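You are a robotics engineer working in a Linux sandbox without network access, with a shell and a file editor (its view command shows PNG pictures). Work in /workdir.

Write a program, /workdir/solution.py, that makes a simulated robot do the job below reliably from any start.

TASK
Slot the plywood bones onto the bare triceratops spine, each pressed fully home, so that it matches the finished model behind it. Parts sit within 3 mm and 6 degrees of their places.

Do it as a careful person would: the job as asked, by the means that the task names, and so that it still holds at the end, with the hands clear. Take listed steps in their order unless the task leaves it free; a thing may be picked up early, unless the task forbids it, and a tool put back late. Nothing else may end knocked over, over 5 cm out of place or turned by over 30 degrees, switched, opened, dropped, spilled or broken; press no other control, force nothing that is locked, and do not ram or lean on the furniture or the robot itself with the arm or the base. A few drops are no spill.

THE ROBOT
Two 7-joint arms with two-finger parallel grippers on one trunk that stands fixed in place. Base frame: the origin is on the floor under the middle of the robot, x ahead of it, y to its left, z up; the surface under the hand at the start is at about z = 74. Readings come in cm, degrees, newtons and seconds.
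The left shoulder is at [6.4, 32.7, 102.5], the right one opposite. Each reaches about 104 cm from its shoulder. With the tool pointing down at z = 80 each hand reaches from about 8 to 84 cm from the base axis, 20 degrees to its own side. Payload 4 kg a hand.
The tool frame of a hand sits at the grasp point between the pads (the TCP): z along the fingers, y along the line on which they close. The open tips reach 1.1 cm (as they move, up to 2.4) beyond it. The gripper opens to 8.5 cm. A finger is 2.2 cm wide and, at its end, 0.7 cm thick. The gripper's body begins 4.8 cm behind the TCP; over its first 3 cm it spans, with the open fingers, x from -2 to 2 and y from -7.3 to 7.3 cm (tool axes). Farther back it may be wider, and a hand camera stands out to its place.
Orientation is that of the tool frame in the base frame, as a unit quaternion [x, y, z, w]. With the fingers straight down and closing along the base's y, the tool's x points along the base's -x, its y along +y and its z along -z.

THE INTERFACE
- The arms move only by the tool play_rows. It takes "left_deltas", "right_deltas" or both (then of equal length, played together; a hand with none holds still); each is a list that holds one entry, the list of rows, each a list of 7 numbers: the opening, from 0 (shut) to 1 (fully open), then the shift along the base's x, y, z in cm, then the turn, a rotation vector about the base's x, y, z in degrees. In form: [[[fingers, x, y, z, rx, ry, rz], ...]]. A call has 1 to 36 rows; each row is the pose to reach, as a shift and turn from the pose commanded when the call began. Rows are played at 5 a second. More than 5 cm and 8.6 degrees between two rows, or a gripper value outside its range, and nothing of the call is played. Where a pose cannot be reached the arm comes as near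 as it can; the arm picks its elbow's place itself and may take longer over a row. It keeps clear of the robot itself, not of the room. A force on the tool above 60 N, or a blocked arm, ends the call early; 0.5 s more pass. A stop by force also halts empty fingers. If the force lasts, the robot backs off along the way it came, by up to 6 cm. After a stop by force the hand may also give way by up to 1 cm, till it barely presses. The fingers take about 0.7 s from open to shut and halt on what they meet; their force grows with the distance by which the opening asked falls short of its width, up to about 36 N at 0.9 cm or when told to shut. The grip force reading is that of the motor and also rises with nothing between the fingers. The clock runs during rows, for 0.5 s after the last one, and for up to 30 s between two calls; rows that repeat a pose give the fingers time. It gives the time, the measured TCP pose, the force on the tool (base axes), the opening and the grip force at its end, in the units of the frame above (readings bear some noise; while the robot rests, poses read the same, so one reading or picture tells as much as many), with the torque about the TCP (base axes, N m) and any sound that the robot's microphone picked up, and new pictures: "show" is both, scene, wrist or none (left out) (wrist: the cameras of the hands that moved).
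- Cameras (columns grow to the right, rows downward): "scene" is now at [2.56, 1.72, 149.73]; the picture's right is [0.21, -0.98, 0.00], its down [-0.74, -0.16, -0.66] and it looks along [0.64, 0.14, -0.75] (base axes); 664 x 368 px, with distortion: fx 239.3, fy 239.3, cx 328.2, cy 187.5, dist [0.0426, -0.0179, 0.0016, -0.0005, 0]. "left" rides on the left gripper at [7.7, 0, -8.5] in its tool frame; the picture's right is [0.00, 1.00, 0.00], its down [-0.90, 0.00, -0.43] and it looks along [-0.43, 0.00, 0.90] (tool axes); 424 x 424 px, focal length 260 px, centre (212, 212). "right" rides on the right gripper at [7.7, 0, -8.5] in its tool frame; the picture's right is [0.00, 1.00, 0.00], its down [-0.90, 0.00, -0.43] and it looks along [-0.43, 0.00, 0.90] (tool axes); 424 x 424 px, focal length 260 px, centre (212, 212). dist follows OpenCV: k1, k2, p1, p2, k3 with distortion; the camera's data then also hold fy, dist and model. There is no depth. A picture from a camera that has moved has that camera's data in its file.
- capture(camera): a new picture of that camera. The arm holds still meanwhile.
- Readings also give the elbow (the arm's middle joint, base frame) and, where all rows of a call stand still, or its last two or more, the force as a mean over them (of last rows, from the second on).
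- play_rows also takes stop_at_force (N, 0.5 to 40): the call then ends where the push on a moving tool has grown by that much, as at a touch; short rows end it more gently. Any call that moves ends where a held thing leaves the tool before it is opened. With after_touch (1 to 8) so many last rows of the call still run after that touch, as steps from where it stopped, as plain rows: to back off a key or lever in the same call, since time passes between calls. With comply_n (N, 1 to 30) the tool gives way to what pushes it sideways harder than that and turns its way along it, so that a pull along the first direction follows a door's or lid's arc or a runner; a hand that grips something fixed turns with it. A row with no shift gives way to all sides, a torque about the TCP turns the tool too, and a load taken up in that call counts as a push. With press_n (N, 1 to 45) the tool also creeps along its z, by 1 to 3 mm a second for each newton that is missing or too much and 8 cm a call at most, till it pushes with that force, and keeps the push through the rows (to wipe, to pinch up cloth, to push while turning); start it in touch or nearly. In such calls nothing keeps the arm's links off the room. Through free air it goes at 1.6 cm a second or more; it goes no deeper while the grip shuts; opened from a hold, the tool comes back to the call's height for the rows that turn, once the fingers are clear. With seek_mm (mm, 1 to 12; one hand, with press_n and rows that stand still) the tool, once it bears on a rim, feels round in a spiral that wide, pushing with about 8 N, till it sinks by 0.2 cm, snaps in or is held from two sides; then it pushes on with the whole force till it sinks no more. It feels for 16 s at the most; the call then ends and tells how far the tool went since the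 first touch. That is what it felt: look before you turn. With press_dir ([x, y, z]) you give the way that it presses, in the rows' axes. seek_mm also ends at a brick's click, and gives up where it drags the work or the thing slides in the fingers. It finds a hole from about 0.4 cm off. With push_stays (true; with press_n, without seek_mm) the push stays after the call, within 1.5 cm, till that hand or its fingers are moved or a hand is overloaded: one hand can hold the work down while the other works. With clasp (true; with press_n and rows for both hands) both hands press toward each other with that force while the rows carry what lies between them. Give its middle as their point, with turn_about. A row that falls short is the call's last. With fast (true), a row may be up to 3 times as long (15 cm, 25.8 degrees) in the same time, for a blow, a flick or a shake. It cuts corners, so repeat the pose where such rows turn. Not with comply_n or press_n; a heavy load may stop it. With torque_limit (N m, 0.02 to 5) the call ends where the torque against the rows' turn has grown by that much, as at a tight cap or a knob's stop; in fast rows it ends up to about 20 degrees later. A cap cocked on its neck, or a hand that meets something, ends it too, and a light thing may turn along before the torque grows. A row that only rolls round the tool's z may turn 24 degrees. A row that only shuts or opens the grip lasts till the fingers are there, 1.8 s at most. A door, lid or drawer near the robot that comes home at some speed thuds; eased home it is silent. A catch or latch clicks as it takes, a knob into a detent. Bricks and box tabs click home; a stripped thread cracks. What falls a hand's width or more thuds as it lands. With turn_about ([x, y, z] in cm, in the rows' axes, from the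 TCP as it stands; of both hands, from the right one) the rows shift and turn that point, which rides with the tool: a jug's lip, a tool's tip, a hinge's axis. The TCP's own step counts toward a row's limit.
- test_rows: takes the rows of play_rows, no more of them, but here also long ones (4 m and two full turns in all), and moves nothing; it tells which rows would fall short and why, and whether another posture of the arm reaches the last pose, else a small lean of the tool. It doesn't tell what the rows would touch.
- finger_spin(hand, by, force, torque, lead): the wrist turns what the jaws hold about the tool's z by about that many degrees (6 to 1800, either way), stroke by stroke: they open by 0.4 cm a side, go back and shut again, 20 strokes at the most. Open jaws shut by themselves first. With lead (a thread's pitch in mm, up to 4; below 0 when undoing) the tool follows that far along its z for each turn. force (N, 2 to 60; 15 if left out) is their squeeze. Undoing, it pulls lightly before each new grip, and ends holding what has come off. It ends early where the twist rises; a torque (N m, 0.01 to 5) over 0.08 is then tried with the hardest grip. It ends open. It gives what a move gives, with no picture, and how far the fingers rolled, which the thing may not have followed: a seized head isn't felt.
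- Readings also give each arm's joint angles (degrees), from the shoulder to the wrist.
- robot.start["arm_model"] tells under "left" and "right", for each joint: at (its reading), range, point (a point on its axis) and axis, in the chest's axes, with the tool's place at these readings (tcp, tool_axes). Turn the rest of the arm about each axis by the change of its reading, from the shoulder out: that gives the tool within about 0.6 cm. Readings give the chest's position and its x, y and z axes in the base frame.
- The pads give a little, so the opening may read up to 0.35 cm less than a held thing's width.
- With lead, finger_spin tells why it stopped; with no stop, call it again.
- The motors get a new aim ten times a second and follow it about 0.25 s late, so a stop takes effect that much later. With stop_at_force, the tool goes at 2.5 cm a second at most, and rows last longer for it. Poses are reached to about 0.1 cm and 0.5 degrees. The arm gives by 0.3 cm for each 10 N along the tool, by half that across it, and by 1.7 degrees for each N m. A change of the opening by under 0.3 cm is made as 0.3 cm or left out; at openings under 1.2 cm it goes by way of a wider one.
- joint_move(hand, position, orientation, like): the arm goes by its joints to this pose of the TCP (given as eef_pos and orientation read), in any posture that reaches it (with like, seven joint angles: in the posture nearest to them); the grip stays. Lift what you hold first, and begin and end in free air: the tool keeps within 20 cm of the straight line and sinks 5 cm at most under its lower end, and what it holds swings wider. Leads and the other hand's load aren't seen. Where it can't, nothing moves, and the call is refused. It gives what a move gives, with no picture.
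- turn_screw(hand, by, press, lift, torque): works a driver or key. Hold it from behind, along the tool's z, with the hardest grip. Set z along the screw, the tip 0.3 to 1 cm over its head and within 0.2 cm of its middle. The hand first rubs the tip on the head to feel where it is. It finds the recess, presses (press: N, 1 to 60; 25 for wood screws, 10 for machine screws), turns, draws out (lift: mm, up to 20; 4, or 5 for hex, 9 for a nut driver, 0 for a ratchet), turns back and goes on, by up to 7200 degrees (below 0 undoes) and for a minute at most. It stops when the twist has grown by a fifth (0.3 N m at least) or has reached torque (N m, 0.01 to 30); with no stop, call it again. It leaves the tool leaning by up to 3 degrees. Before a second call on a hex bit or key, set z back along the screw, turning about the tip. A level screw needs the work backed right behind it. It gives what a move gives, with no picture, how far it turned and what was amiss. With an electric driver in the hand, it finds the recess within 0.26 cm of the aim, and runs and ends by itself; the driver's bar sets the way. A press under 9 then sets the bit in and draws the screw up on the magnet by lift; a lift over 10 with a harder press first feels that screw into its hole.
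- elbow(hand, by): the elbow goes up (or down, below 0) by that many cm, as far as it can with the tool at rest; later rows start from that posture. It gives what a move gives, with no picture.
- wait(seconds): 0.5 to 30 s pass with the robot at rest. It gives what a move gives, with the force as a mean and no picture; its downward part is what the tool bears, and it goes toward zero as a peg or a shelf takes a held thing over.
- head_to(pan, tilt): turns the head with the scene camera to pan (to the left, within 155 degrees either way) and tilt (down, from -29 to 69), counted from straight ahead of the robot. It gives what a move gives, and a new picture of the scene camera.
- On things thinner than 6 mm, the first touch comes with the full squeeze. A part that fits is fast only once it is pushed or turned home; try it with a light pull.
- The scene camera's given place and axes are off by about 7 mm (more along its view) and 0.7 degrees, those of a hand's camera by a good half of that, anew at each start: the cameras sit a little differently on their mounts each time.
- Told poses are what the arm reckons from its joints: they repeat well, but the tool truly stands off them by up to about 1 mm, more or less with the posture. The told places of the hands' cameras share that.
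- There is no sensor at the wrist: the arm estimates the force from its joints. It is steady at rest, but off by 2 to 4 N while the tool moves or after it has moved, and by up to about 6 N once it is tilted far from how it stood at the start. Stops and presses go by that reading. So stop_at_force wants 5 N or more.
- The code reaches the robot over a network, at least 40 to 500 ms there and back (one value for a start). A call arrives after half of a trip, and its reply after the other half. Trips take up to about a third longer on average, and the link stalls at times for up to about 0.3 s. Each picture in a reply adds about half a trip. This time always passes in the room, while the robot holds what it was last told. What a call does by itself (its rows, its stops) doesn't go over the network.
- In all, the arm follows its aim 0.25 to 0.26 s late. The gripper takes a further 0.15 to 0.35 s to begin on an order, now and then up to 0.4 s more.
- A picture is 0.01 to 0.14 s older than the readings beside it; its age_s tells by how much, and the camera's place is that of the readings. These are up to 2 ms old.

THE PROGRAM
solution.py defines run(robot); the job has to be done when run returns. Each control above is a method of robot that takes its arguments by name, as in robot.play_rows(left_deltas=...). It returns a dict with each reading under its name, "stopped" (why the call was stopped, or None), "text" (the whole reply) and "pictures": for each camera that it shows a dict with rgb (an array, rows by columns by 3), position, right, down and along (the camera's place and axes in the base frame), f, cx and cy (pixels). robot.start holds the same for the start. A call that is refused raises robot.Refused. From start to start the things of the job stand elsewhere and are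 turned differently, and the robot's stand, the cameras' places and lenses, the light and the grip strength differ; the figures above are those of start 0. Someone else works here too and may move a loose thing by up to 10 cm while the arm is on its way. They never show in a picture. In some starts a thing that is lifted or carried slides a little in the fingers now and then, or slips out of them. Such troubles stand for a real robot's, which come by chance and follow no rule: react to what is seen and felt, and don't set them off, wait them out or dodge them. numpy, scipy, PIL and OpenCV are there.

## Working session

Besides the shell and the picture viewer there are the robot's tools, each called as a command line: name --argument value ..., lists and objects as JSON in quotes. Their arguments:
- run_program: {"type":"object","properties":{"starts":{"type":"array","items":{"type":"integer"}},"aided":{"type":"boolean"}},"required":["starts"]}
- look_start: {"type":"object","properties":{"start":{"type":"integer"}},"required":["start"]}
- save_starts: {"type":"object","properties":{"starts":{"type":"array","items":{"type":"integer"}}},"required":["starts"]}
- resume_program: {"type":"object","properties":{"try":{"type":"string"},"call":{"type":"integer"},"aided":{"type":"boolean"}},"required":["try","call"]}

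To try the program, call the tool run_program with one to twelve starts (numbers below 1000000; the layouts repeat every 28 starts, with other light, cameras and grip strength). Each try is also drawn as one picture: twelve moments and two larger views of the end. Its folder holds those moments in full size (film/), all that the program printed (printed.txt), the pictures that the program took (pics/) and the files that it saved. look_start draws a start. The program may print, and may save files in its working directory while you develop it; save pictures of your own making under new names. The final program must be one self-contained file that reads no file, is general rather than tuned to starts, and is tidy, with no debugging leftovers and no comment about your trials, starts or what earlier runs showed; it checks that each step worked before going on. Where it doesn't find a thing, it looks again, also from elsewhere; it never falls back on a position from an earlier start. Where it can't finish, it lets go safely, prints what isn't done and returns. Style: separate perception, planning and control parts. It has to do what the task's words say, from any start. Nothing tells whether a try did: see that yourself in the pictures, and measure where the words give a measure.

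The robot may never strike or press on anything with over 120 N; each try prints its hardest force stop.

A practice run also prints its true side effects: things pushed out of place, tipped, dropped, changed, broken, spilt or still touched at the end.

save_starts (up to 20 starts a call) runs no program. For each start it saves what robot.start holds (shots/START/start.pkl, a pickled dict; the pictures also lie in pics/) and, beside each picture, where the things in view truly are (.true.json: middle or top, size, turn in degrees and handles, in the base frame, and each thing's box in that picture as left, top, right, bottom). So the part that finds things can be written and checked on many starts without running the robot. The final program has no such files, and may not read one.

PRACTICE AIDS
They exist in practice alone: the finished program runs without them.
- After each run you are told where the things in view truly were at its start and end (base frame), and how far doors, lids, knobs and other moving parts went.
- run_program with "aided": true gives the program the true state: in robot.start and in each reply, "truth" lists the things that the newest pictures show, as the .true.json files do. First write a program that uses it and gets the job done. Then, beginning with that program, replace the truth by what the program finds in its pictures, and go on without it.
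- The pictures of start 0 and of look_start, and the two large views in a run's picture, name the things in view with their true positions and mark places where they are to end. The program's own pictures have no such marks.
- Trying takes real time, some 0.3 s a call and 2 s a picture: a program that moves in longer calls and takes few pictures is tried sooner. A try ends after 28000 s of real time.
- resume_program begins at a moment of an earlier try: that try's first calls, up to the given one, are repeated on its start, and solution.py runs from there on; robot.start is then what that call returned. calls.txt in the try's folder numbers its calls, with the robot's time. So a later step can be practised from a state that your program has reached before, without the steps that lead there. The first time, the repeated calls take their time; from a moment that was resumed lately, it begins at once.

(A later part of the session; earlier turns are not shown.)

run_program --starts '[140,120,128,113,114,116,117,109]' --aided true

```text
start 140: the program ran to its end; ended at 858 s after 300 calls; force stops 0; side effects: none; picture: runs/022_start140/film.png
truly, at the start (base frame, cm): dinosaur spine middle [68.0, 10.4, 80.8], turned -164.0 degrees; middle rib middle [66.2, 39.8, 78.1], turned 160.0 degrees; long rib middle [70.5, 38.9, 78.9], turned 160.0 degrees; short rib middle [62.0, 41.3, 77.4], turned 160.0 degrees; brown hip bone middle [67.2, 30.0, 77.3], turned 160.0 degrees; green hind leg middle [64.5, -10.8, 79.6], turned -94.0 degrees; green hind leg middle [64.0, -18.8, 79.6], turned -94.0 degrees; yellow shoulder bone middle [63.1, 31.5, 77.3], turned 160.0 degrees; blue foreleg middle [59.6, -10.4, 79.3], turned -94.0 degrees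; blue foreleg middle [59.0, -18.4, 79.3], turned -94.0 degrees; orange frill middle [58.8, 32.5, 77.7], turned 160.0 degrees; leg holder middle [61.8, -14.6, 74.9], turned -94.0 degrees; bone holder middle [64.5, 35.2, 74.9], turned -110.0 degrees
truly, at the end (base frame, cm): dinosaur spine middle [64.1, 10.5, 80.8], turned -164.0 degrees; middle rib middle [67.5, 11.4, 85.4], turned 16.0 degrees; long rib middle [64.8, 10.7, 84.6], turned 16.0 degrees; short rib middle [62.1, 9.9, 85.8], turned 16.0 degrees; brown hip bone middle [70.2, 12.2, 86.1], turned 16.0 degrees; green hind leg middle [70.1, 15.8, 81.8], turned -164.0 degrees; green hind leg middle [72.0, 9.1, 81.8], turned -164.0 degrees; yellow shoulder bone middle [59.4, 9.2, 85.6], turned 16.0 degrees; blue foreleg middle [57.6, 12.3, 81.4], turned -164.0 degrees; blue foreleg middle [59.5, 5.5, 81.4], turned -164.0 degrees; orange frill middle [56.2, 8.2, 86.1], turned 16.0 degrees
shoulder bone: it is no longer over its slot
hind leg: it met something on its way down
hind leg: it met something on its way down
short rib: it is no longer over its slot
done 10 CPU 179 calls 300 t 857.6

start 120: the program ran to its end; ended at 692 s after 269 calls; force stops 0; side effects: none; picture: runs/022_start120/film.png
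truly, at the start (base frame, cm): dinosaur spine middle [55.7, -0.7, 80.8], turned -159.0 degrees; middle rib middle [61.0, 33.8, 78.1], turned 170.0 degrees; long rib middle [65.5, 33.8, 78.9], turned 170.0 degrees; short rib middle [56.7, 34.5, 77.4], turned 170.0 degrees; brown hip bone middle [63.9, 24.4, 77.3], turned 170.0 degrees; green hind leg middle [70.4, -19.0, 79.6], turned -86.0 degrees; green hind leg middle [71.0, -26.9, 79.6], turned -86.0 degrees; yellow shoulder bone middle [59.6, 25.1, 77.3], turned 170.0 degrees; blue foreleg middle [65.4, -19.3, 79.3], turned -86.0 degrees; blue foreleg middle [66.0, -27.3, 79.3], turned -86.0 degrees; orange frill middle [55.2, 25.4, 77.7], turned 170.0 degrees; leg holder middle [68.2, -23.1, 74.9], turned -86.0 degrees; bone holder middle [60.2, 29.1, 74.9], turned -100.0 degrees
truly, at the end (base frame, cm): dinosaur spine middle [55.7, -0.7, 80.8], turned -159.0 degrees; middle rib middle [59.0, 0.6, 85.4], turned 21.0 degrees; long rib middle [56.4, -0.4, 84.6], turned 21.0 degrees; short rib middle [53.8, -1.4, 85.8], turned 21.0 degrees; brown hip bone middle [61.6, 1.6, 86.1], turned -159.0 degrees; green hind leg middle [61.2, 5.2, 81.8], turned -159.0 degrees; green hind leg middle [63.7, -1.4, 81.8], turned -159.0 degrees; yellow shoulder bone middle [51.2, -2.4, 85.6], turned -159.0 degrees; blue foreleg middle [49.1, 0.5, 81.4], turned -159.0 degrees; blue foreleg middle [51.6, -6.0, 81.4], turned -159.0 degrees; orange frill middle [48.0, -3.6, 86.1], turned -159.0 degrees
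hind leg: it is no longer over its slot
long rib: the fingers did not find it in its holder
done 10 CPU 130 calls 269 t 691.8

start 128: the program ran to its end; ended at 880 s after 325 calls; force stops 0; side effects: none; picture: runs/022_start128/film.png
truly, at the start (base frame, cm): dinosaur spine middle [59.7, -12.2, 80.8], turned 156.0 degrees; middle rib middle [70.0, 19.0, 78.1], turned 159.0 degrees; long rib middle [74.3, 18.1, 78.9], turned 159.0 degrees; short rib middle [65.9, 20.5, 77.4], turned 159.0 degrees; brown hip bone middle [71.0, 9.2, 77.3], turned 159.0 degrees; green hind leg middle [60.6, -33.4, 79.6], turned -72.0 degrees; green hind leg middle [63.0, -41.0, 79.6], turned -72.0 degrees; yellow shoulder bone middle [66.9, 10.7, 77.3], turned 159.0 degrees; blue foreleg middle [55.8, -34.9, 79.3], turned -72.0 degrees; blue foreleg middle [58.2, -42.5, 79.3], turned -72.0 degrees; orange frill middle [62.6, 11.8, 77.7], turned 159.0 degrees; bone holder middle [68.3, 14.5, 74.9], turned -111.0 degrees; leg holder middle [59.4, -37.9, 74.9], turned -72.0 degrees; finished model middle [91.1, -4.8, 90.6], turned -116.0 degrees
truly, at the end (base frame, cm): dinosaur spine middle [59.7, -12.2, 80.8], turned 156.0 degrees; middle rib middle [63.0, -13.7, 85.4], turned 156.0 degrees; long rib middle [60.4, -12.5, 84.6], turned -24.0 degrees; short rib middle [57.9, -11.4, 85.8], turned -24.0 degrees; brown hip bone middle [65.5, -14.8, 86.1], turned 156.0 degrees; green hind leg middle [64.9, -18.4, 81.8], turned 156.0 degrees; green hind leg middle [67.7, -12.0, 81.8], turned 156.0 degrees; yellow shoulder bone middle [55.3, -10.2, 85.6], turned 156.0 degrees; blue foreleg middle [53.0, -13.0, 81.4], turned 156.0 degrees; blue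 foreleg middle [55.9, -6.6, 81.4], turned 156.0 degrees; orange frill middle [52.2, -8.8, 86.1], turned 156.0 degrees; leg holder middle [59.3, -38.0, 74.9], turned -72.0 degrees
hind leg: it met something on its way down
foreleg: the fingers did not find it in its holder
foreleg: the piece slipped out of the right hand
short rib: the fingers did not find it in its holder
done 10 CPU 179 calls 325 t 879.7

start 113: the program ran to its end; ended at 824 s after 278 calls; force stops 0; side effects: none; picture: runs/022_start113/film.png
truly, at the start (base frame, cm): dinosaur spine middle [57.8, -3.2, 80.8], turned 2.0 degrees; middle rib middle [49.9, 25.5, 78.1], turned -147.0 degrees; long rib middle [53.2, 28.5, 78.9], turned -147.0 degrees; short rib middle [46.2, 23.1, 77.4], turned -147.0 degrees; brown hip bone middle [58.3, 20.5, 77.3], turned -147.0 degrees; green hind leg middle [71.4, -29.5, 79.6], turned -64.0 degrees; green hind leg middle [74.9, -36.7, 79.6], turned -64.0 degrees; yellow shoulder bone middle [54.6, 18.1, 77.3], turned -147.0 degrees; blue foreleg middle [66.9, -31.6, 79.3], turned -64.0 degrees; blue foreleg middle [70.4, -38.8, 79.3], turned -64.0 degrees; orange frill middle [51.2, 15.3, 77.7], turned -147.0 degrees; bone holder middle [52.5, 21.4, 74.9], turned -57.0 degrees
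truly, at the end (base frame, cm): dinosaur spine middle [57.8, -3.2, 80.8], turned 2.0 degrees; middle rib middle [54.2, -3.4, 85.4], turned -177.0 degrees; long rib middle [57.0, -3.3, 84.6], turned -177.0 degrees; short rib middle [59.8, -3.1, 85.8], turned -178.0 degrees; brown hip bone middle [51.4, -3.5, 86.1], turned -178.0 degrees; green hind leg middle [50.4, 0.0, 81.8], turned 2.0 degrees; green hind leg middle [50.7, -7.0, 81.8], turned 2.0 degrees; yellow shoulder bone middle [62.6, -3.0, 85.6], turned -178.0 degrees; blue foreleg middle [63.7, -6.5, 81.4], turned 2.0 degrees; blue foreleg middle [63.4, 0.5, 81.4], turned 3.0 degrees; orange frill middle [66.0, -2.9, 86.1], turned -178.0 degrees
foreleg: it is no longer over its slot
middle rib: it met something on its way down
middle rib: it met something on its way down
done 10 CPU 172 calls 278 t 823.5

start 114: the program ran to its end; ended at 797 s after 302 calls; force stops 0; side effects: none; picture: runs/022_start114/film.png
truly, at the start (base frame, cm): dinosaur spine middle [59.0, -4.0, 80.8], turned -178.0 degrees; middle rib middle [69.0, 39.1, 78.1], turned 160.0 degrees; long rib middle [73.4, 38.3, 78.9], turned 160.0 degrees; short rib middle [64.9, 40.6, 77.4], turned 160.0 degrees; brown hip bone middle [70.2, 29.4, 77.3], turned 160.0 degrees; green hind leg middle [67.7, -28.4, 79.6], turned -113.0 degrees; green hind leg middle [64.5, -35.7, 79.6], turned -113.0 degrees; yellow shoulder bone middle [66.0, 30.8, 77.3], turned 160.0 degrees; blue foreleg middle [63.1, -26.4, 79.3], turned -113.0 degrees; blue foreleg middle [59.9, -33.8, 79.3], turned -113.0 degrees; orange frill middle [61.7, 31.9, 77.7], turned 160.0 degrees; leg holder middle [63.8, -31.0, 74.9], turned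 -113.0 degrees; bone holder middle [67.4, 34.6, 74.9], turned -110.0 degrees
truly, at the end (base frame, cm): dinosaur spine middle [59.0, -4.0, 80.8], turned -178.0 degrees; middle rib middle [62.6, -3.8, 85.4], turned 2.0 degrees; long rib middle [59.8, -4.0, 84.6], turned 2.0 degrees; short rib middle [57.0, -4.0, 85.8], turned 3.0 degrees; brown hip bone middle [65.4, -3.7, 86.1], turned 2.0 degrees; green hind leg middle [66.1, -0.2, 81.8], turned -178.0 degrees; green hind leg middle [66.4, -7.2, 81.8], turned -178.0 degrees; yellow shoulder bone middle [54.2, -4.2, 85.6], turned 2.0 degrees; blue foreleg middle [53.1, -0.7, 81.4], turned -178.0 degrees; blue foreleg middle [53.4, -7.7, 81.4], turned -178.0 degrees; orange frill middle [50.8, -4.3, 86.1], turned 2.0 degrees
shoulder bone: it is no longer over its slot
hind leg: the fingers did not find it in its holder
frill: the fingers did not find it in its holder
done 10 CPU 142 calls 302 t 797.3

start 116: the program ran to its end; ended at 877 s after 304 calls; force stops 0; side effects: none; picture: runs/022_start116/film.png
truly, at the start (base frame, cm): dinosaur spine middle [64.6, -10.3, 80.8], turned 12.0 degrees; middle rib middle [55.8, 24.3, 78.1], turned 140.0 degrees; long rib middle [59.6, 22.1, 78.9], turned 140.0 degrees; short rib middle [52.4, 27.1, 77.4], turned 140.0 degrees; brown hip bone middle [53.6, 14.8, 77.3], turned 140.0 degrees; green hind leg middle [60.4, -31.5, 79.6], turned -82.0 degrees; green hind leg middle [61.5, -39.4, 79.6], turned -82.0 degrees; yellow shoulder bone middle [50.2, 17.6, 77.3], turned 140.0 degrees; blue foreleg middle [55.4, -32.2, 79.3], turned -82.0 degrees; blue foreleg middle [56.6, -40.1, 79.3], turned -82.0 degrees; orange frill middle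 [46.5, 20.0, 77.7], turned 140.0 degrees; bone holder middle [52.7, 20.6, 74.9], turned -130.0 degrees; leg holder middle [58.5, -35.8, 74.9], turned -82.0 degrees
truly, at the end (base frame, cm): dinosaur spine middle [64.7, -10.3, 80.8], turned 12.0 degrees; middle rib middle [61.3, -11.0, 85.4], turned 12.0 degrees; long rib middle [64.0, -10.5, 84.6], turned 12.0 degrees; short rib middle [66.7, -9.9, 85.8], turned -168.0 degrees; brown hip bone middle [58.5, -11.6, 86.1], turned 12.0 degrees; green hind leg middle [58.4, -15.2, 81.8], turned 12.0 degrees; green hind leg middle [57.0, -8.3, 81.8], turned 12.0 degrees; yellow shoulder bone middle [69.5, -9.3, 85.6], turned -168.0 degrees; blue foreleg middle [71.1, -12.5, 81.4], turned 12.0 degrees; blue foreleg middle [69.7, -5.7, 81.4], turned 12.0 degrees; orange frill middle [72.8, -8.6, 86.1], turned 12.0 degrees; leg holder middle [58.4, -35.8, 74.9], turned -81.0 degrees
hip bone: it is no longer over its slot
hind leg: it is no longer over its slot
hind leg: it is no longer over its slot
foreleg: the fingers did not find it in its holder
done 10 CPU 190 calls 304 t 876.8

start 117: the program ran to its end; ended at 1318 s after 420 calls; force stops 0; side effects: none; picture: runs/022_start117/film.png
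truly, at the start (base frame, cm): dinosaur spine middle [50.4, 17.3, 80.8], turned 157.0 degrees; middle rib middle [46.1, 46.9, 78.1], turned -154.0 degrees; long rib middle [49.8, 49.4, 78.9], turned -154.0 degrees; short rib middle [42.1, 44.9, 77.4], turned -154.0 degrees; brown hip bone middle [53.9, 40.9, 77.3], turned -154.0 degrees; green hind leg middle [51.4, -20.4, 79.6], turned -125.0 degrees; green hind leg middle [46.8, -27.0, 79.6], turned -125.0 degrees; yellow shoulder bone middle [49.9, 38.9, 77.3], turned -154.0 degrees; blue foreleg middle [47.3, -17.5, 79.3], turned -125.0 degrees; blue foreleg middle [42.8, -24.1, 79.3], turned -125.0 degrees; orange frill middle [46.2, 36.6, 77.7], turned -154.0 degrees; bone holder middle [48.2, 42.5, 74.9], turned -64.0 degrees; leg holder middle [47.1, -22.2, 74.9], turned -125.0 degrees
truly, at the end (base frame, cm): dinosaur spine middle [50.4, 17.3, 80.8], turned 157.0 degrees; middle rib middle [53.7, 16.0, 85.4], turned 157.0 degrees; long rib middle [51.1, 17.1, 84.6], turned 158.0 degrees; short rib middle [48.5, 18.1, 85.8], turned 157.0 degrees; brown hip bone middle [56.3, 14.9, 86.1], turned 157.0 degrees; green hind leg middle [58.4, 17.8, 81.8], turned 158.0 degrees; green hind leg middle [55.7, 11.3, 81.8], turned 157.0 degrees; yellow shoulder bone middle [46.0, 19.2, 85.6], turned 157.0 degrees; blue foreleg middle [46.4, 22.8, 81.4], turned 158.0 degrees; blue foreleg middle [43.7, 16.3, 81.4], turned 158.0 degrees; orange frill middle [42.8, 20.5, 86.1], turned 157.0 degrees; bone holder middle [48.0, 42.5, 74.9], turned -64.0 degrees; leg holder middle [47.0, -22.2, 74.9], turned -125.0 degrees
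hip bone: the fingers did not find it in its holder
hip bone: the piece slipped out of the left hand
hip bone: the piece slipped out of the right hand
hind leg: it and its place are not both to be seen
hind leg: it and its place are not both to be seen
hind leg: it and its place are not both to be seen
hind leg: it and its place are not both to be seen
hind leg: it and its place are not both to be seen
hind leg: it and its place are not both to be seen
hind leg: it and its place are not both to be seen
hind leg: it and its place are not both to be seen
hind leg: it and its place are not both to be seen
letting go: the piece slipped out of the left hand
frill: it is no longer over its slot
done 10 CPU 439 calls 420 t 1317.9

start 109: the program ran to its end; ended at 890 s after 310 calls; force stops 0; side effects: none; picture: runs/022_start109/film.png
truly, at the start (base frame, cm): dinosaur spine middle [48.3, -6.2, 80.8], turned 174.0 degrees; middle rib middle [57.1, 23.1, 78.1], turned -161.0 degrees; long rib middle [61.0, 25.2, 78.9], turned -161.0 degrees; short rib middle [52.9, 21.7, 77.4], turned -161.0 degrees; brown hip bone middle [64.1, 16.2, 77.3], turned -161.0 degrees; green hind leg middle [56.7, -32.4, 79.6], turned -90.0 degrees; green hind leg middle [56.8, -40.4, 79.6], turned -90.0 degrees; yellow shoulder bone middle [59.9, 14.7, 77.3], turned -161.0 degrees; blue foreleg middle [51.7, -32.4, 79.3], turned -90.0 degrees; blue foreleg middle [51.8, -40.4, 79.3], turned -90.0 degrees; orange frill middle [55.9, 12.9, 77.7], turned -161.0 degrees; leg holder middle [54.3, -36.4, 74.9], turned -90.0 degrees; bone holder middle [58.6, 18.5, 74.9], turned -71.0 degrees
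truly, at the end (base frame, cm): dinosaur spine middle [48.3, -6.2, 80.8], turned 174.0 degrees; middle rib middle [51.9, -6.5, 85.4], turned 174.0 degrees; long rib middle [49.1, -6.2, 84.6], turned 174.0 degrees; short rib middle [46.3, -6.0, 85.8], turned 174.0 degrees; brown hip bone middle [54.6, -6.8, 86.1], turned 175.0 degrees; green hind leg middle [55.2, -10.4, 81.8], turned 174.0 degrees; green hind leg middle [55.8, -3.4, 81.8], turned 175.0 degrees; yellow shoulder bone middle [43.5, -5.7, 85.6], turned 174.0 degrees; blue foreleg middle [42.2, -9.0, 81.4], turned 174.0 degrees; blue foreleg middle [42.9, -2.1, 81.4], turned 174.0 degrees; orange frill middle [40.1, -5.3, 86.1], turned 174.0 degrees; leg holder middle [54.2, -36.4, 74.9], turned -89.0 degrees
shoulder bone: the fingers did not find it in its holder
hind leg: the fingers did not find it in its holder
long rib: the fingers did not find it in its holder
frill: the fingers did not find it in its holder
done 10 CPU 185 calls 310 t 890.0
```

```bash
cd /workdir; grep -c CRASH runs/022*/trace.txt | grep -v ":0"; grep -B1 "ERR \[.*\] -\?1[78][0-9]" runs/022_*/trace.txt | cut -c1-150; n=$(grep -n "PRINT hind leg: it and" runs/022_start117/trace.txt | head -1 | cut -d: -f1); sed -n "$((n-50)),$((n+45))p" runs/022_start117/trace.txt | cut -c1-190
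```

```text
runs/022_start109/trace.txt-      leg holder [ 53. -37.  74.] -90.0 ERR [-1.3 -0.6] 0.0
runs/022_start109/trace.txt:      spine [48.43 -5.95 74.  ] -5.0 ERR [0.13 0.25] -179.0
--
runs/022_start114/trace.txt-      leg holder [ 63. -30.  74.] -120.0
runs/022_start114/trace.txt:      spine [59.43 -3.05 74.  ] 5.0 ERR [0.43 0.95] -177.0
--
runs/022_start120/trace.txt-      leg holder [ 67. -24.  74.] -90.0
runs/022_start120/trace.txt:      spine [55.46 -1.2  74.  ] 20.0 ERR [-0.24 -0.5 ] 179.0
--
runs/022_start128/trace.txt-      leg holder [ 57. -38.  74.] -75.0 ERR [-2.4 -0.1] -3.0
runs/022_start128/trace.txt:      spine [ 58.48 -12.76  74.  ] -25.0 ERR [-1.22 -0.56] 179.0
--
runs/022_start140/trace.txt-      leg holder [ 63. -16.  74.] -90.0
runs/022_start140/trace.txt:      spine [68.44  9.85 74.  ] 15.0 ERR [ 0.44 -0.55] 179.0
        #190 t590 r 9r [56.88 10.98 93.89] F [-0.2  0.6 -1.3] gap 1.49 [40, 59, -3, 30, 3, 91, -64] 
      #191 capture {'camera': 'left'}
      > gauge_seated  hind leg 
        fit [0.53] slack [ 0.    0.03 -0.01 -0.02  0.01  0.03]
        seated [-0.   -0.01 -0.1   0.11 -0.29 -0.01]
      =  cpu 0.8
  = None cpu 7.1
> is_due  hind leg False
  = True cpu 0.0
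> advance  hind leg
  > take  hind leg
    > untwist 
    > sight  left leg holder [ 52.1 -19.5  83.2]
      #192 t596 r 21r [ 35.29 -51.98 104.98] F [ 0.   0.9 -1.2] gap 1.49 [-20, 6, 15, 100, -2, 74, 2] 
      #193 t600 l 16r [ 52.05 -19.35  95.16] F [-0.4  0.4 -0.4] gap 8.48 [47, 63, -12, 19, 11, 96, -106] 
      #194 capture {'camera': 'left'}
      > locate  leg holder  
        fit [0.72 0.72] slack [ 0.    0.   -0.   -0.    0.01  0.  ]
        leg holder [ 47.   -22.28  73.99] -125.4 ERR [-0.   -0.08] -0.4
      =  cpu 1.0
    > pinch  left [ 52.  -19.6  83.2]
      #195 t603 l 2r [ 52.06 -19.35  95.19] F [-0.8  0.7 -0.2] gap 2.0 [47, 63, -12, 19, 11, 96, -106] 
      #196 t609 l 21r [ 52.02 -19.5   83.11] F [0.2 0.6 0.7] gap 2.0 [46, 67, -12, 32, 11, 81, -107] 
      #197 t611 l 2r [ 52.02 -19.5   83.1 ] F [0.3 0.7 0.9] gap 0.59 [46, 67, -12, 32, 11, 81, -107] 
      = True cpu 0.0
    #198 t612 l 5r [ 52.02 -19.47  84.7 ] F [0.2 0.  0.5] gap 0.59 [46, 67, -12, 30, 10, 83, -106] 
    holds hind leg left tilt 0 tool in piece [-1.11  0.    8.48] pad 7.1
  > hover  left hind leg
    #199 t618 l 22r [ 60.13  16.96 100.05] F [-0.2  1.8  1.2] gap 0.59 [2, 41, -31, 61, 20, 84, -6] 
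    > watch  left hind leg
      #200 t622 r 16r [ 57.61   2.4  100.08] F [ 0.9  0.2 -1.9] gap 8.53 [20, 36, 1, 73, -37, 63, -94] 
    #201 capture {'camera': 'left'}
    #202 capture {'camera': 'right'}
    > gauge  hind leg  
      fit [0.33 0.34 0.23 0.18 0.11 0.2 ] slack [0. 0. 0. 0. 0. 0.]
      spine [50.4  17.17 74.  ] 157.2 ERR [ 0.   -0.13] 0.2
      grip [0. 0. 0. 0. 0. 0.] mounted [0. 0. 0.] [0. 0. 0.]
      piece off seat [-0.64  0.03 14.73  0.37 -0.4  -0.29]
      = 0 cpu 8.9
    > locate  spine  
      fit [0.57 0.57 0.21] slack [-0.    0.   -0.   -0.   -0.   -0.01]
      spine [50.4  17.31 73.99] 157.6 ERR [-0.    0.01] 0.6
    > gauge  hind leg  
      fit [0.31 0.32 0.22 0.18 0.1  0.19] slack [0. 0. 0. 0. 0. 0.]
      spine [50.4  17.31 74.  ] 157.6 ERR [-0.    0.01] 0.6
      grip [0. 0. 0. 0. 0. 0.] mounted [0. 0. 0.] [0. 0. 0.]
      piece off seat [-0.72  0.2  14.73  0.36 -0.4  -0.62]
      = 0 cpu 9.2
    TROUBLE it and its place are not both to be seen
  TROUBLE it and its place are not both to be seen
PRINT hind leg: it and its place are not both to be seen
> recover 
  > get_clear  left
  > get_clear  right
  > untwist 
> advance  hind leg
  > hover  left hind leg
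    #203 t644 l 3r [60.11 17.16 99.95] F [ 1.1 -0.9  1.4] gap 0.59 [2, 40, -31, 62, 20, 82, -6] 
    > watch  left hind leg
      #204 t645 r 3r [ 57.6    2.58 100.01] F [ 0.4  0.3 -1.8] gap 8.53 [20, 37, 1, 73, -37, 63, -94] 
    #205 capture {'camera': 'left'}
    #206 capture {'camera': 'right'}
    > gauge  hind leg  
      fit [0.33 0.36 0.2  0.16 0.17 0.21] slack [0. 0. 0. 0. 0. 0.]
      spine [50.4  17.31 74.  ] 157.6 ERR [-0.    0.01] 0.6
      grip [0. 0. 0. 0. 0. 0.] mounted [0. 0. 0.] [0. 0. 0.]
      piece off seat [-0.63  0.02 14.6   0.17  0.07 -0.13]
      = 0 cpu 9.1
    > locate  spine  
      fit [0.55 0.55 0.21] slack [-0.    0.   -0.   -0.   -0.   -0.01]
      spine [50.39 17.29 73.99] 157.6 ERR [-0.01 -0.01] 0.6
    > gauge  hind leg  
      fit [0.33 0.36 0.2  0.14 0.1  0.21] slack [0. 0. 0. 0. 0. 0.]
      spine [50.39 17.29 74.  ] 157.6 ERR [-0.01 -0.01] 0.6
      grip [0. 0. 0. 0. 0. 0.] mounted [0. 0. 0.] [0. 0. 0.]
      piece off seat [-0.63 -0.   14.6   0.17  0.07 -0.11]
      = 0 cpu 9.0
    TROUBLE it and its place are not both to be seen
  TROUBLE it and its place are not both to be seen
PRINT hind leg: it and its place are not both to be seen
> recover 
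  > get_clear  left
    #207 t667 l 3r [ 60.12  17.16 100.05] F [0.2 0.4 1. ] gap 0.59 [2, 40, -31, 62, 20, 83, -6] 
  > get_clear  right
  > untwist 
> advance  hind leg
  > hover  left hind leg
    #208 t668 l 3r [ 60.12  17.17 100.04] F [0.3 0.4 0.9] gap 0.59 [2, 40, -31, 62, 20, 83, -6] 
    > watch  left hind leg
      #209 t670 r 3r [ 57.66   2.52 100.15] F [ 0.6  0.6 -2.5] gap 8.53 [20, 37, 1, 73, -37, 64, -94] 
    #210 capture {'camera': 'left'}
    #211 capture {'camera': 'right'}
    > gauge  hind leg  
      fit [0.31 0.35 0.19 0.17 0.11 0.21] slack [0. 0. 0. 0. 0. 0.]
      spine [50.39 17.29 74.  ] 157.6 ERR [-0.01 -0.01] 0.6
      grip [0. 0. 0. 0. 0. 0.] mounted [0. 0. 0.] [0. 0. 0.]
```

```bash
cd /workdir; export OMP_NUM_THREADS=1 OPENBLAS_NUM_THREADS=1; ADD=dev/d4.py timeout 560 python3 dev/replay.py 022_start117 202 202 | tail -12 | cut -c1-160; grep -n "def vantage" -A45 src/40_planning.py; grep -n "^def facing\|^def anywhere\|^def along\|^def from_above" -A8 src/40_planning.py
```

```text
      piece off seat [-0.72  0.2  14.73  0.36 -0.4  -0.62]
      = 0 cpu 8.1
    TROUBLE it and its place are not both to be seen
  TROUBLE it and its place are not both to be seen
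hind leg: it and its place are not both to be seen
> recover 
  > get_clear  left
  > get_clear  right
  > untwist 
> advance  hind leg
  > hover  left hind leg
done 3 CPU 157 calls 202 t 621.6
187:def vantage(world, arm, target, distances, preference, obstacles=()):
188-    """The best viewpoint that an arm can get to and away from, or None.
189-
190-    obstacles are the other arm's spheres as it stands, and as it is going to stand.
191-    """
192-    things = cloud([body for body in world.bodies() if body not in world.on(arm)])
193-    model, shape = arm.model, arm.shape
194-    free = (tool for tool in viewpoints(model, target, distances, preference, arm.aim)
195-            if shape.lowest(tool) >= CEILING and shape.clearance(tool, things) > 2.5
196-            and all(arm_gap(model, [[tool]], spheres) > ARM_CLEARANCE + 1.5 for spheres in obstacles))
197-    for tool in itertools.islice(free, 25):
198-        there_and_back = route(world, arm, arm.aim, tool) + route(world, arm, tool, model.park)
199-        if all(arm_gap(model, there_and_back, spheres) > ARM_CLEARANCE for spheres in obstacles[:1]):
200-            return tool
201-    return None
202-
203-
204-def viewpoints(model, target, distances, preference, near):
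205-    """Tool poses whose camera looks at the target, the best and nearest first.
206-
207-    preference(direction, tool) rates a direction of view; less is better.
208-    """
209-    rated = []
210-    for lean, axes in leaning_axes((12, 24, 34, 44), 15):
211-        direction = axes @ CAMERA_AXES[:, 2]
212-        for rank, distance in enumerate(distances):
213-            tool = pose(target - distance * direction - axes @ CAMERA_PLACE, axes)
214-            cost = preference(direction, tool)
215-            if cost < np.inf:
216-                way = np.linalg.norm(tool[:3, 3] - near[:3, 3]) / 150 + np.linalg.norm(axes - near[:3, :3]) / 8
217-                rated.append((cost + model.strain(tool) + 0.3 * rank + lean / 200 + way, tool))
218-    return [tool for cost, tool in sorted(rated, key=by_first) if cost < np.inf]
219-
220-
221-def facing(normal, elevation):
222-    """Prefers views of a face with that normal from about that many degrees above."""
223-    def preference(direction, _):
224-        squareness, steepness = abs(unit(direction[:2]) @ normal[:2]), np.degrees(np.arcsin(-direction[2]))
225-        if squareness < 0.55 or abs(steepness - elevation) > 16:
226-            return np.inf
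227-        return 5 * (1 - min(squareness, 0.92)) ** 2 + ((steepness - elevation) / 16) ** 2
228-    return preference
229-
230-
231-def anywhere(direction, _):
232-    """Prefers flat views, from any side."""
221:def facing(normal, elevation):
222-    """Prefers views of a face with that normal from about that many degrees above."""
223-    def preference(direction, _):
224-        squareness, steepness = abs(unit(direction[:2]) @ normal[:2]), np.degrees(np.arcsin(-direction[2]))
225-        if squareness < 0.55 or abs(steepness - elevation) > 16:
226-            return np.inf
227-        return 5 * (1 - min(squareness, 0.92)) ** 2 + ((steepness - elevation) / 16) ** 2
228-    return preference
229-
--
231:def anywhere(direction, _):
232-    """Prefers flat views, from any side."""
233-    return 3 * direction[2] ** 2
234-
235-
236:def along(wanted):
237-    """Prefers views in about that direction."""
238-    def preference(direction, _):
239-        return np.inf if direction @ wanted < 0.9 else 40 * (1 - direction @ wanted)
240-    return preference
241-
242-
243:def from_above(model, roll):
244-    """Prefers steep views with the hand rolled by that much."""
245-    def preference(direction, tool):
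246-        return np.inf if direction[2] > -0.7 else ((model.wrist_angles(tool)[2] - roll) / 25) ** 2
247-    return preference
248-
249-
250-def pad_area(plate, tool):
251-    """How much of the plate lies between the pads, with the tool's pose given in the plate's frame."""
```

View /workdir/v/o.png

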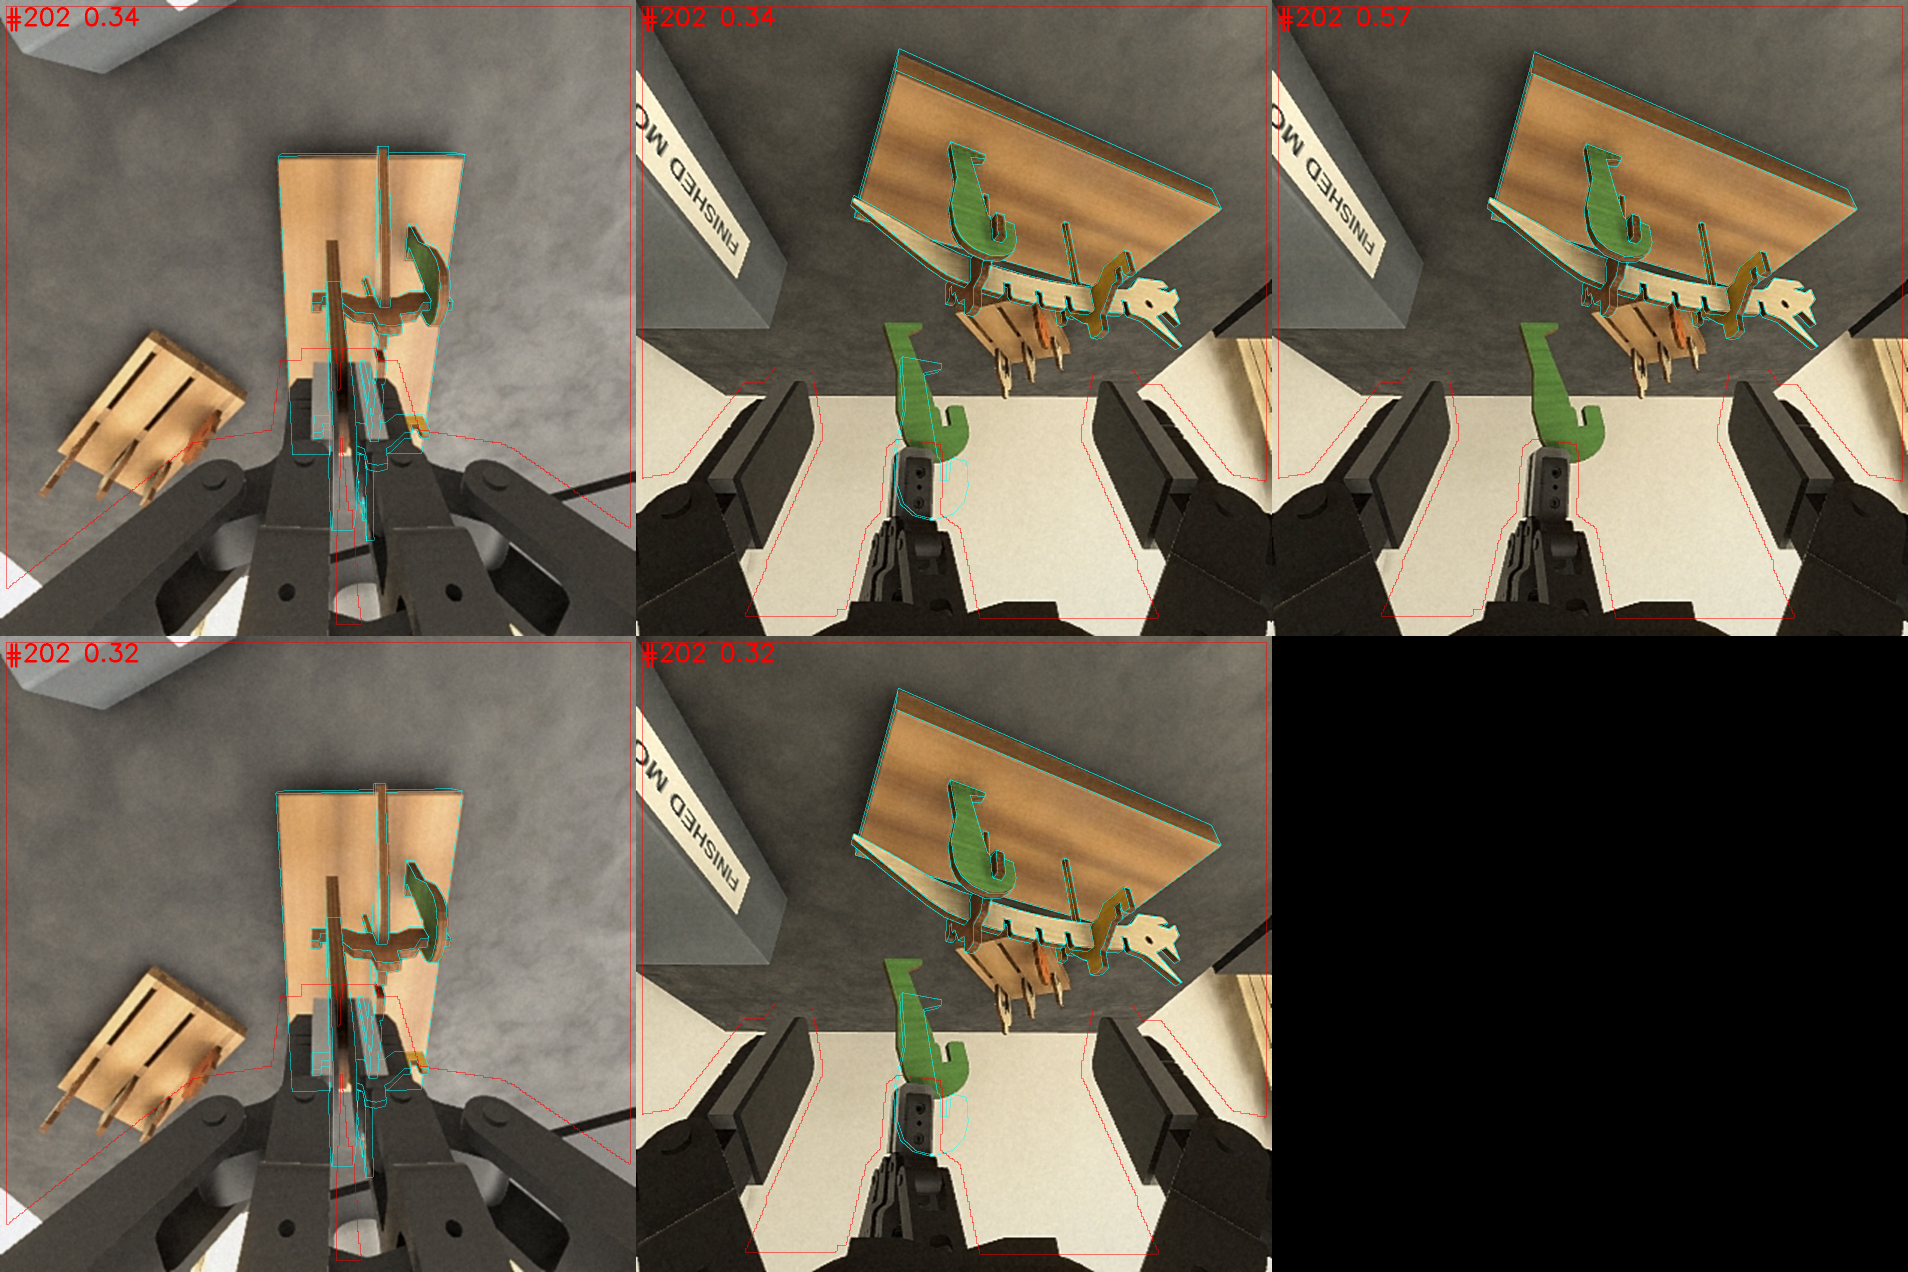

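```bash
cd /workdir && ls src dev && wc -l src/* && cat src/35_estimation.py
```

```text
dev:
base.py
base2.py
build.py
cases.py
d1.py
d2.py
d3.py
d4.py
d5.py
debug.py
drops.py
ex1.py
ex2.py
ex3.py
ex4.py
g1.py
g2.py
g3.py
g4.py
g5.py
g6.py
g7.py
kin.py
known.pkl
known0.pkl
lay.py
load.py
loose0.py
mont.py
reach.py
replay.py
s1.py
s2.py
show.py
sub.py
t1.py
t10.py
t2.py
t3.pkl
t3.py
t4.py
t5.py
t6.py
t7.py
t8.py
t9.py
truth.py
u1.py
u2.py
v1.py
v2.py
v3.py
v4.py
v5.py
v6.py
v7.py
v8.py
v9.py
vis0.py
w1.py
w2.py
w3.py
w4.py
w5.py
w6.py
w7.py
w8.py
w9.py
x1.py
x10.py
x2.py
x3.py
x4.py
x5.py
x6.py
x7.py
x8.py
x9.py
y1.py
y2.py
y3.py
z1.py
z2.py
z3.py
z4.py

src:
00_head.py
10_geometry.py
20_kit.py
25_hand.py
30_perception.py
35_estimation.py
36_strays.py
40_planning.py
45_regrasping.py
50_control.py
60_job.py
    26 src/00_head.py
   141 src/10_geometry.py
   219 src/20_kit.py
    67 src/25_hand.py
   325 src/30_perception.py
   169 src/35_estimation.py
   218 src/36_strays.py
   422 src/40_planning.py
   371 src/45_regrasping.py
   160 src/50_control.py
   594 src/60_job.py
  2712 total


SURE, FAIR, CLEAR_LEAD = 0.5, 0.38, 0.07
STANDING = (2, 2, 0.06, 0.1, 0.1, 5)
MOUNT_PLAY = (0.4, 0.4, 0.7, 0.5, 0.5, 0.5)
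ARM_PLAY = (0.04, 0.04, 0.04, 0.07, 0.07, 0.07)
PAIR_PLAY = (0.12, 0.12, 0.12, 0.15, 0.15, 0.15)
GRIP_PLAY = (0.6, 0.08, 0.6, 0.5, 8, 0.5)
SEAT_PLAY = (0.05, 0.05, 0.05, 0.7, 0.7, 0.7)
LOOSE_PLAY = (1, 1, 1, 15, 15, 15)
# How a piece may have slid between the pads: along its x and z, and about its normal.
SLIDES = ((0, 0, 0), (0, -1, 0), (0, 0, 14), (0, 0, -14), (1.2, 0, 0), (-1.2, 0, 0))


def best_fit(scenes, freedom, guesses, rate, rivals=1):
    """Fits from one guess ({link: pose}) after another and keeps the best fit. Returns its rating; 0 if none is fair.

    A sure fit yields only to a clearly better one, and ends the search once that many rivals have been tried.
    """
    for view, _ in scenes:
        view.slack.pose = np.eye(4)
    before = {link: link.pose for link in freedom}
    best, kept = FAIR, before
    for tried, guess in enumerate(guesses, 1):
        for link in freedom:
            link.pose = guess.get(link, before[link])
        rating = rate(fit(scenes, freedom, WIDE_STEPS))
        if rating > best + CLEAR_LEAD * (best > SURE):
            best, kept = rating, {link: link.pose for link in freedom}
        for link in freedom:
            link.pose = kept[link]
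        if best > SURE and tried >= rivals:
            break
    return 0 if kept is before else best


def board_support(found, group, view=None):
    """A board counts as seen only if both its wood and its plywood are."""
    return np.sqrt(support(found, group[:1], view) * support(found, group[1:] or group, view))


def table_outline(view):
    """The corners (x, y) of the table's top, from a picture of all of it."""
    xs, ys = np.arange(10.0, 135), np.arange(-95.0, 96)
    grid = np.stack(np.broadcast_arrays(xs[:, None], ys, TABLE_HEIGHT), -1)
    plain = (view.sample(view.likeness("grey"), grid) > 0) & (np.abs(view.sample(view.shade[..., 2], grid)) < 0.55)
    _, parts = cv2.connectedComponents(cv2.morphologyEx(plain.astype(np.uint8), cv2.MORPH_OPEN, np.ones((5, 5))))
    middle = parts[30:75, 60:130]
    rows, columns = np.nonzero(parts == np.bincount(middle[middle > 0], minlength=1).argmax())
    return cv2.convexHull(np.c_[xs[rows], ys[columns]].astype(np.float32))[:, 0]


def can_stand(world, board, place):
    """Whether a pose is on the table, clear of the other boards, and not yet ruled out."""
    if any(separation(place, old)[0] < 6 for old in board.not_at):
        return False
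    core = transform(place, 0.8 * board.fixed[0].plate.cloud * (1, 1, 0) + UP)
    return board is world.model or (world.inside_table(place[:3, 3]) > 7 and all(
        other.fixed[0].distances(core).min() > 0 for other in world.boards if other.found))


def both_ways(world, board, place):
    """A pose of a board and its reverse; first the one that points as the board is believed to."""
    reverse = place @ pose((2 * BASE_OFFSET * (board not in world.holders), 0, 0), yaw=180)
    return sorted((place, reverse), key=lambda way: separation(board.link.pose, way)[1])


def survey(world, view, least):
    """Finds roughly where the boards stand, in a picture of the whole table. least is the lowest score that counts."""
    if world.table_top is None:
        world.table_top = table_outline(view)
    low, high = world.table_top.min(0), world.table_top.max(0)
    for board in [world.spine, *world.holders, world.model]:
        group = world.intact(board)
        if not board.found:
            area = ((high[0] - 40, low[1] + 9), high + (5, -9)) if board is world.model else (low + 7, (88, high[1] - 9))
            for score, place in search(view, colour_samples(group, board.link.pose), board.height, *area, 1.0, 25):
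                if score > least and can_stand(world, board, place):
                    board.link.pose = both_ways(world, board, place)[0] if board.measured else place
                    board.found = True
                    break
        if board.found:
            view.hide([transform(body.pose, body.plate.points) for body in group], 1)


def board_guesses(world, board, view):
    """Where a board was, and then where the colours suggest that it is now.

    A holder that is no longer full looks much the same either way round, so it keeps its way.
    """
    was, group = board.link.pose, world.intact(board)
    samples = colour_samples(group, was)
    yield {board.link: was}
    for _, place in search(view, samples, board.height, was[:2, 3] - 13, was[:2, 3] + 13, 0.5, 3):
        ways = both_ways(world, board, place)
        if board in world.holders:
            ways = [place] if len(group) > len(STOCK[board.name]) else ways[:1]
        yield from ({board.link: way} for way in ways)


def locate(world, board, view, play):
    """Measures where a board stands, if the view shows it. Its edges alone may hide a shift along them."""
    group = world.intact(board)
    board.level()
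    was = board.link.pose
    seen = best_fit([(view, group)], {board.link: STANDING, view.slack: play}, board_guesses(world, board, view),
                    lambda found: board_support(found, group), 2 if board in world.holders else 3)
    board.measured = board.measured or seen > 0
    if separation(was, board.link.pose)[0] > 2:
        board.slid_from = None
    return seen


def calibrate(world, mount, sightings):
    """Measures a camera's mount from (view, board) pairs in which the boards stood still."""
    scenes = [(view, world.group(board)) for view, board in sightings]
    freedom = {mount: MOUNT_PLAY, **{board.link: STANDING for _, board in sightings},
               **{view.slack: ARM_PLAY for view, _ in sightings}}
    return best_fit(scenes, freedom, [{}], lambda found: min(board_support(found, group, view) for view, group in scenes))


def rib_evidence(world, view):
    """For each order of the ribs, how well the finished model in this view bears it out."""
    evidence = {}
    for ribs in itertools.permutations(RIBS):
        world.dress_model(ribs)
        found = match(view, world.model.fixed, 2)
        evidence[ribs] = sum((edges.agreement() - 0.4).sum() for edges in found)
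    return evidence


def slid_guesses(piece):
    return [{piece.link: piece.link.pose @ pose((x, 0, z), turn((0, angle, 0)))} for x, z, angle in SLIDES]


def gauge_spin(world, frill, own, other):
    """The frill's scalloped rim fits at several angles. Finds the one at which its slot fits too."""
    spins = [turned_about(np.eye(4), (0, angle, 0), frill.plate.middle) for angle in SCALLOP * np.array([0, 1, -1, 2, -2])]
    best_fit([(view.around(frill.middle, 8), world.bodies()) for view in (own, other)],
             {frill.link: GRIP_PLAY, other.slack: PAIR_PLAY}, [{frill.link: frill.link.pose @ spin} for spin in spins],
             lambda found: support(found, [frill]), len(spins))


def gauge(world, piece, own, other):
    """Measures the spine and a piece held over it, with the holding hand's camera and the other's."""
    spine, mounted = world.group(world.spine), world.on(world.spine)
    world.spine.level()
    for bone in mounted:
        bone.link.pose = bone.seat
    freedom = {world.spine.link: STANDING, piece.link: GRIP_PLAY, other.slack: PAIR_PLAY,
               **{bone.link: SEAT_PLAY for bone in mounted}}
    return best_fit([(view, spine + [piece]) for view in (own, other)], freedom, slid_guesses(piece),
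                    lambda found: min(board_support(found, spine), 1.2 * support(found, [piece])))


def gauge_held(world, piece, views, by_faces):
    """Measures how a piece lies in a hand. The first view is that hand's own."""
    freedom = {piece.link: GRIP_PLAY if by_faces else LOOSE_PLAY, **{view.slack: PAIR_PLAY for view in views[1:]}}
    return best_fit([(view.around(piece.middle, 8), world.bodies()) for view in views], freedom, slid_guesses(piece),
                    lambda found: support(found, [piece]))


def gauge_seated(world, piece, view):
    """Measures how a released piece sits on the spine."""
    spine = world.group(world.spine)
    freedom = {world.spine.link: STANDING, piece.link: (0.1, 0.1, 0.6, 1, 4, 1), view.slack: PAIR_PLAY}
    guesses = [{piece.link: shifted(piece.link.pose, UP * height)} for height in (0, 1.2)]
    return best_fit([(view, spine)], freedom, guesses,
                    lambda found: min(board_support(found, spine), 1.2 * support(found, [piece])))
```

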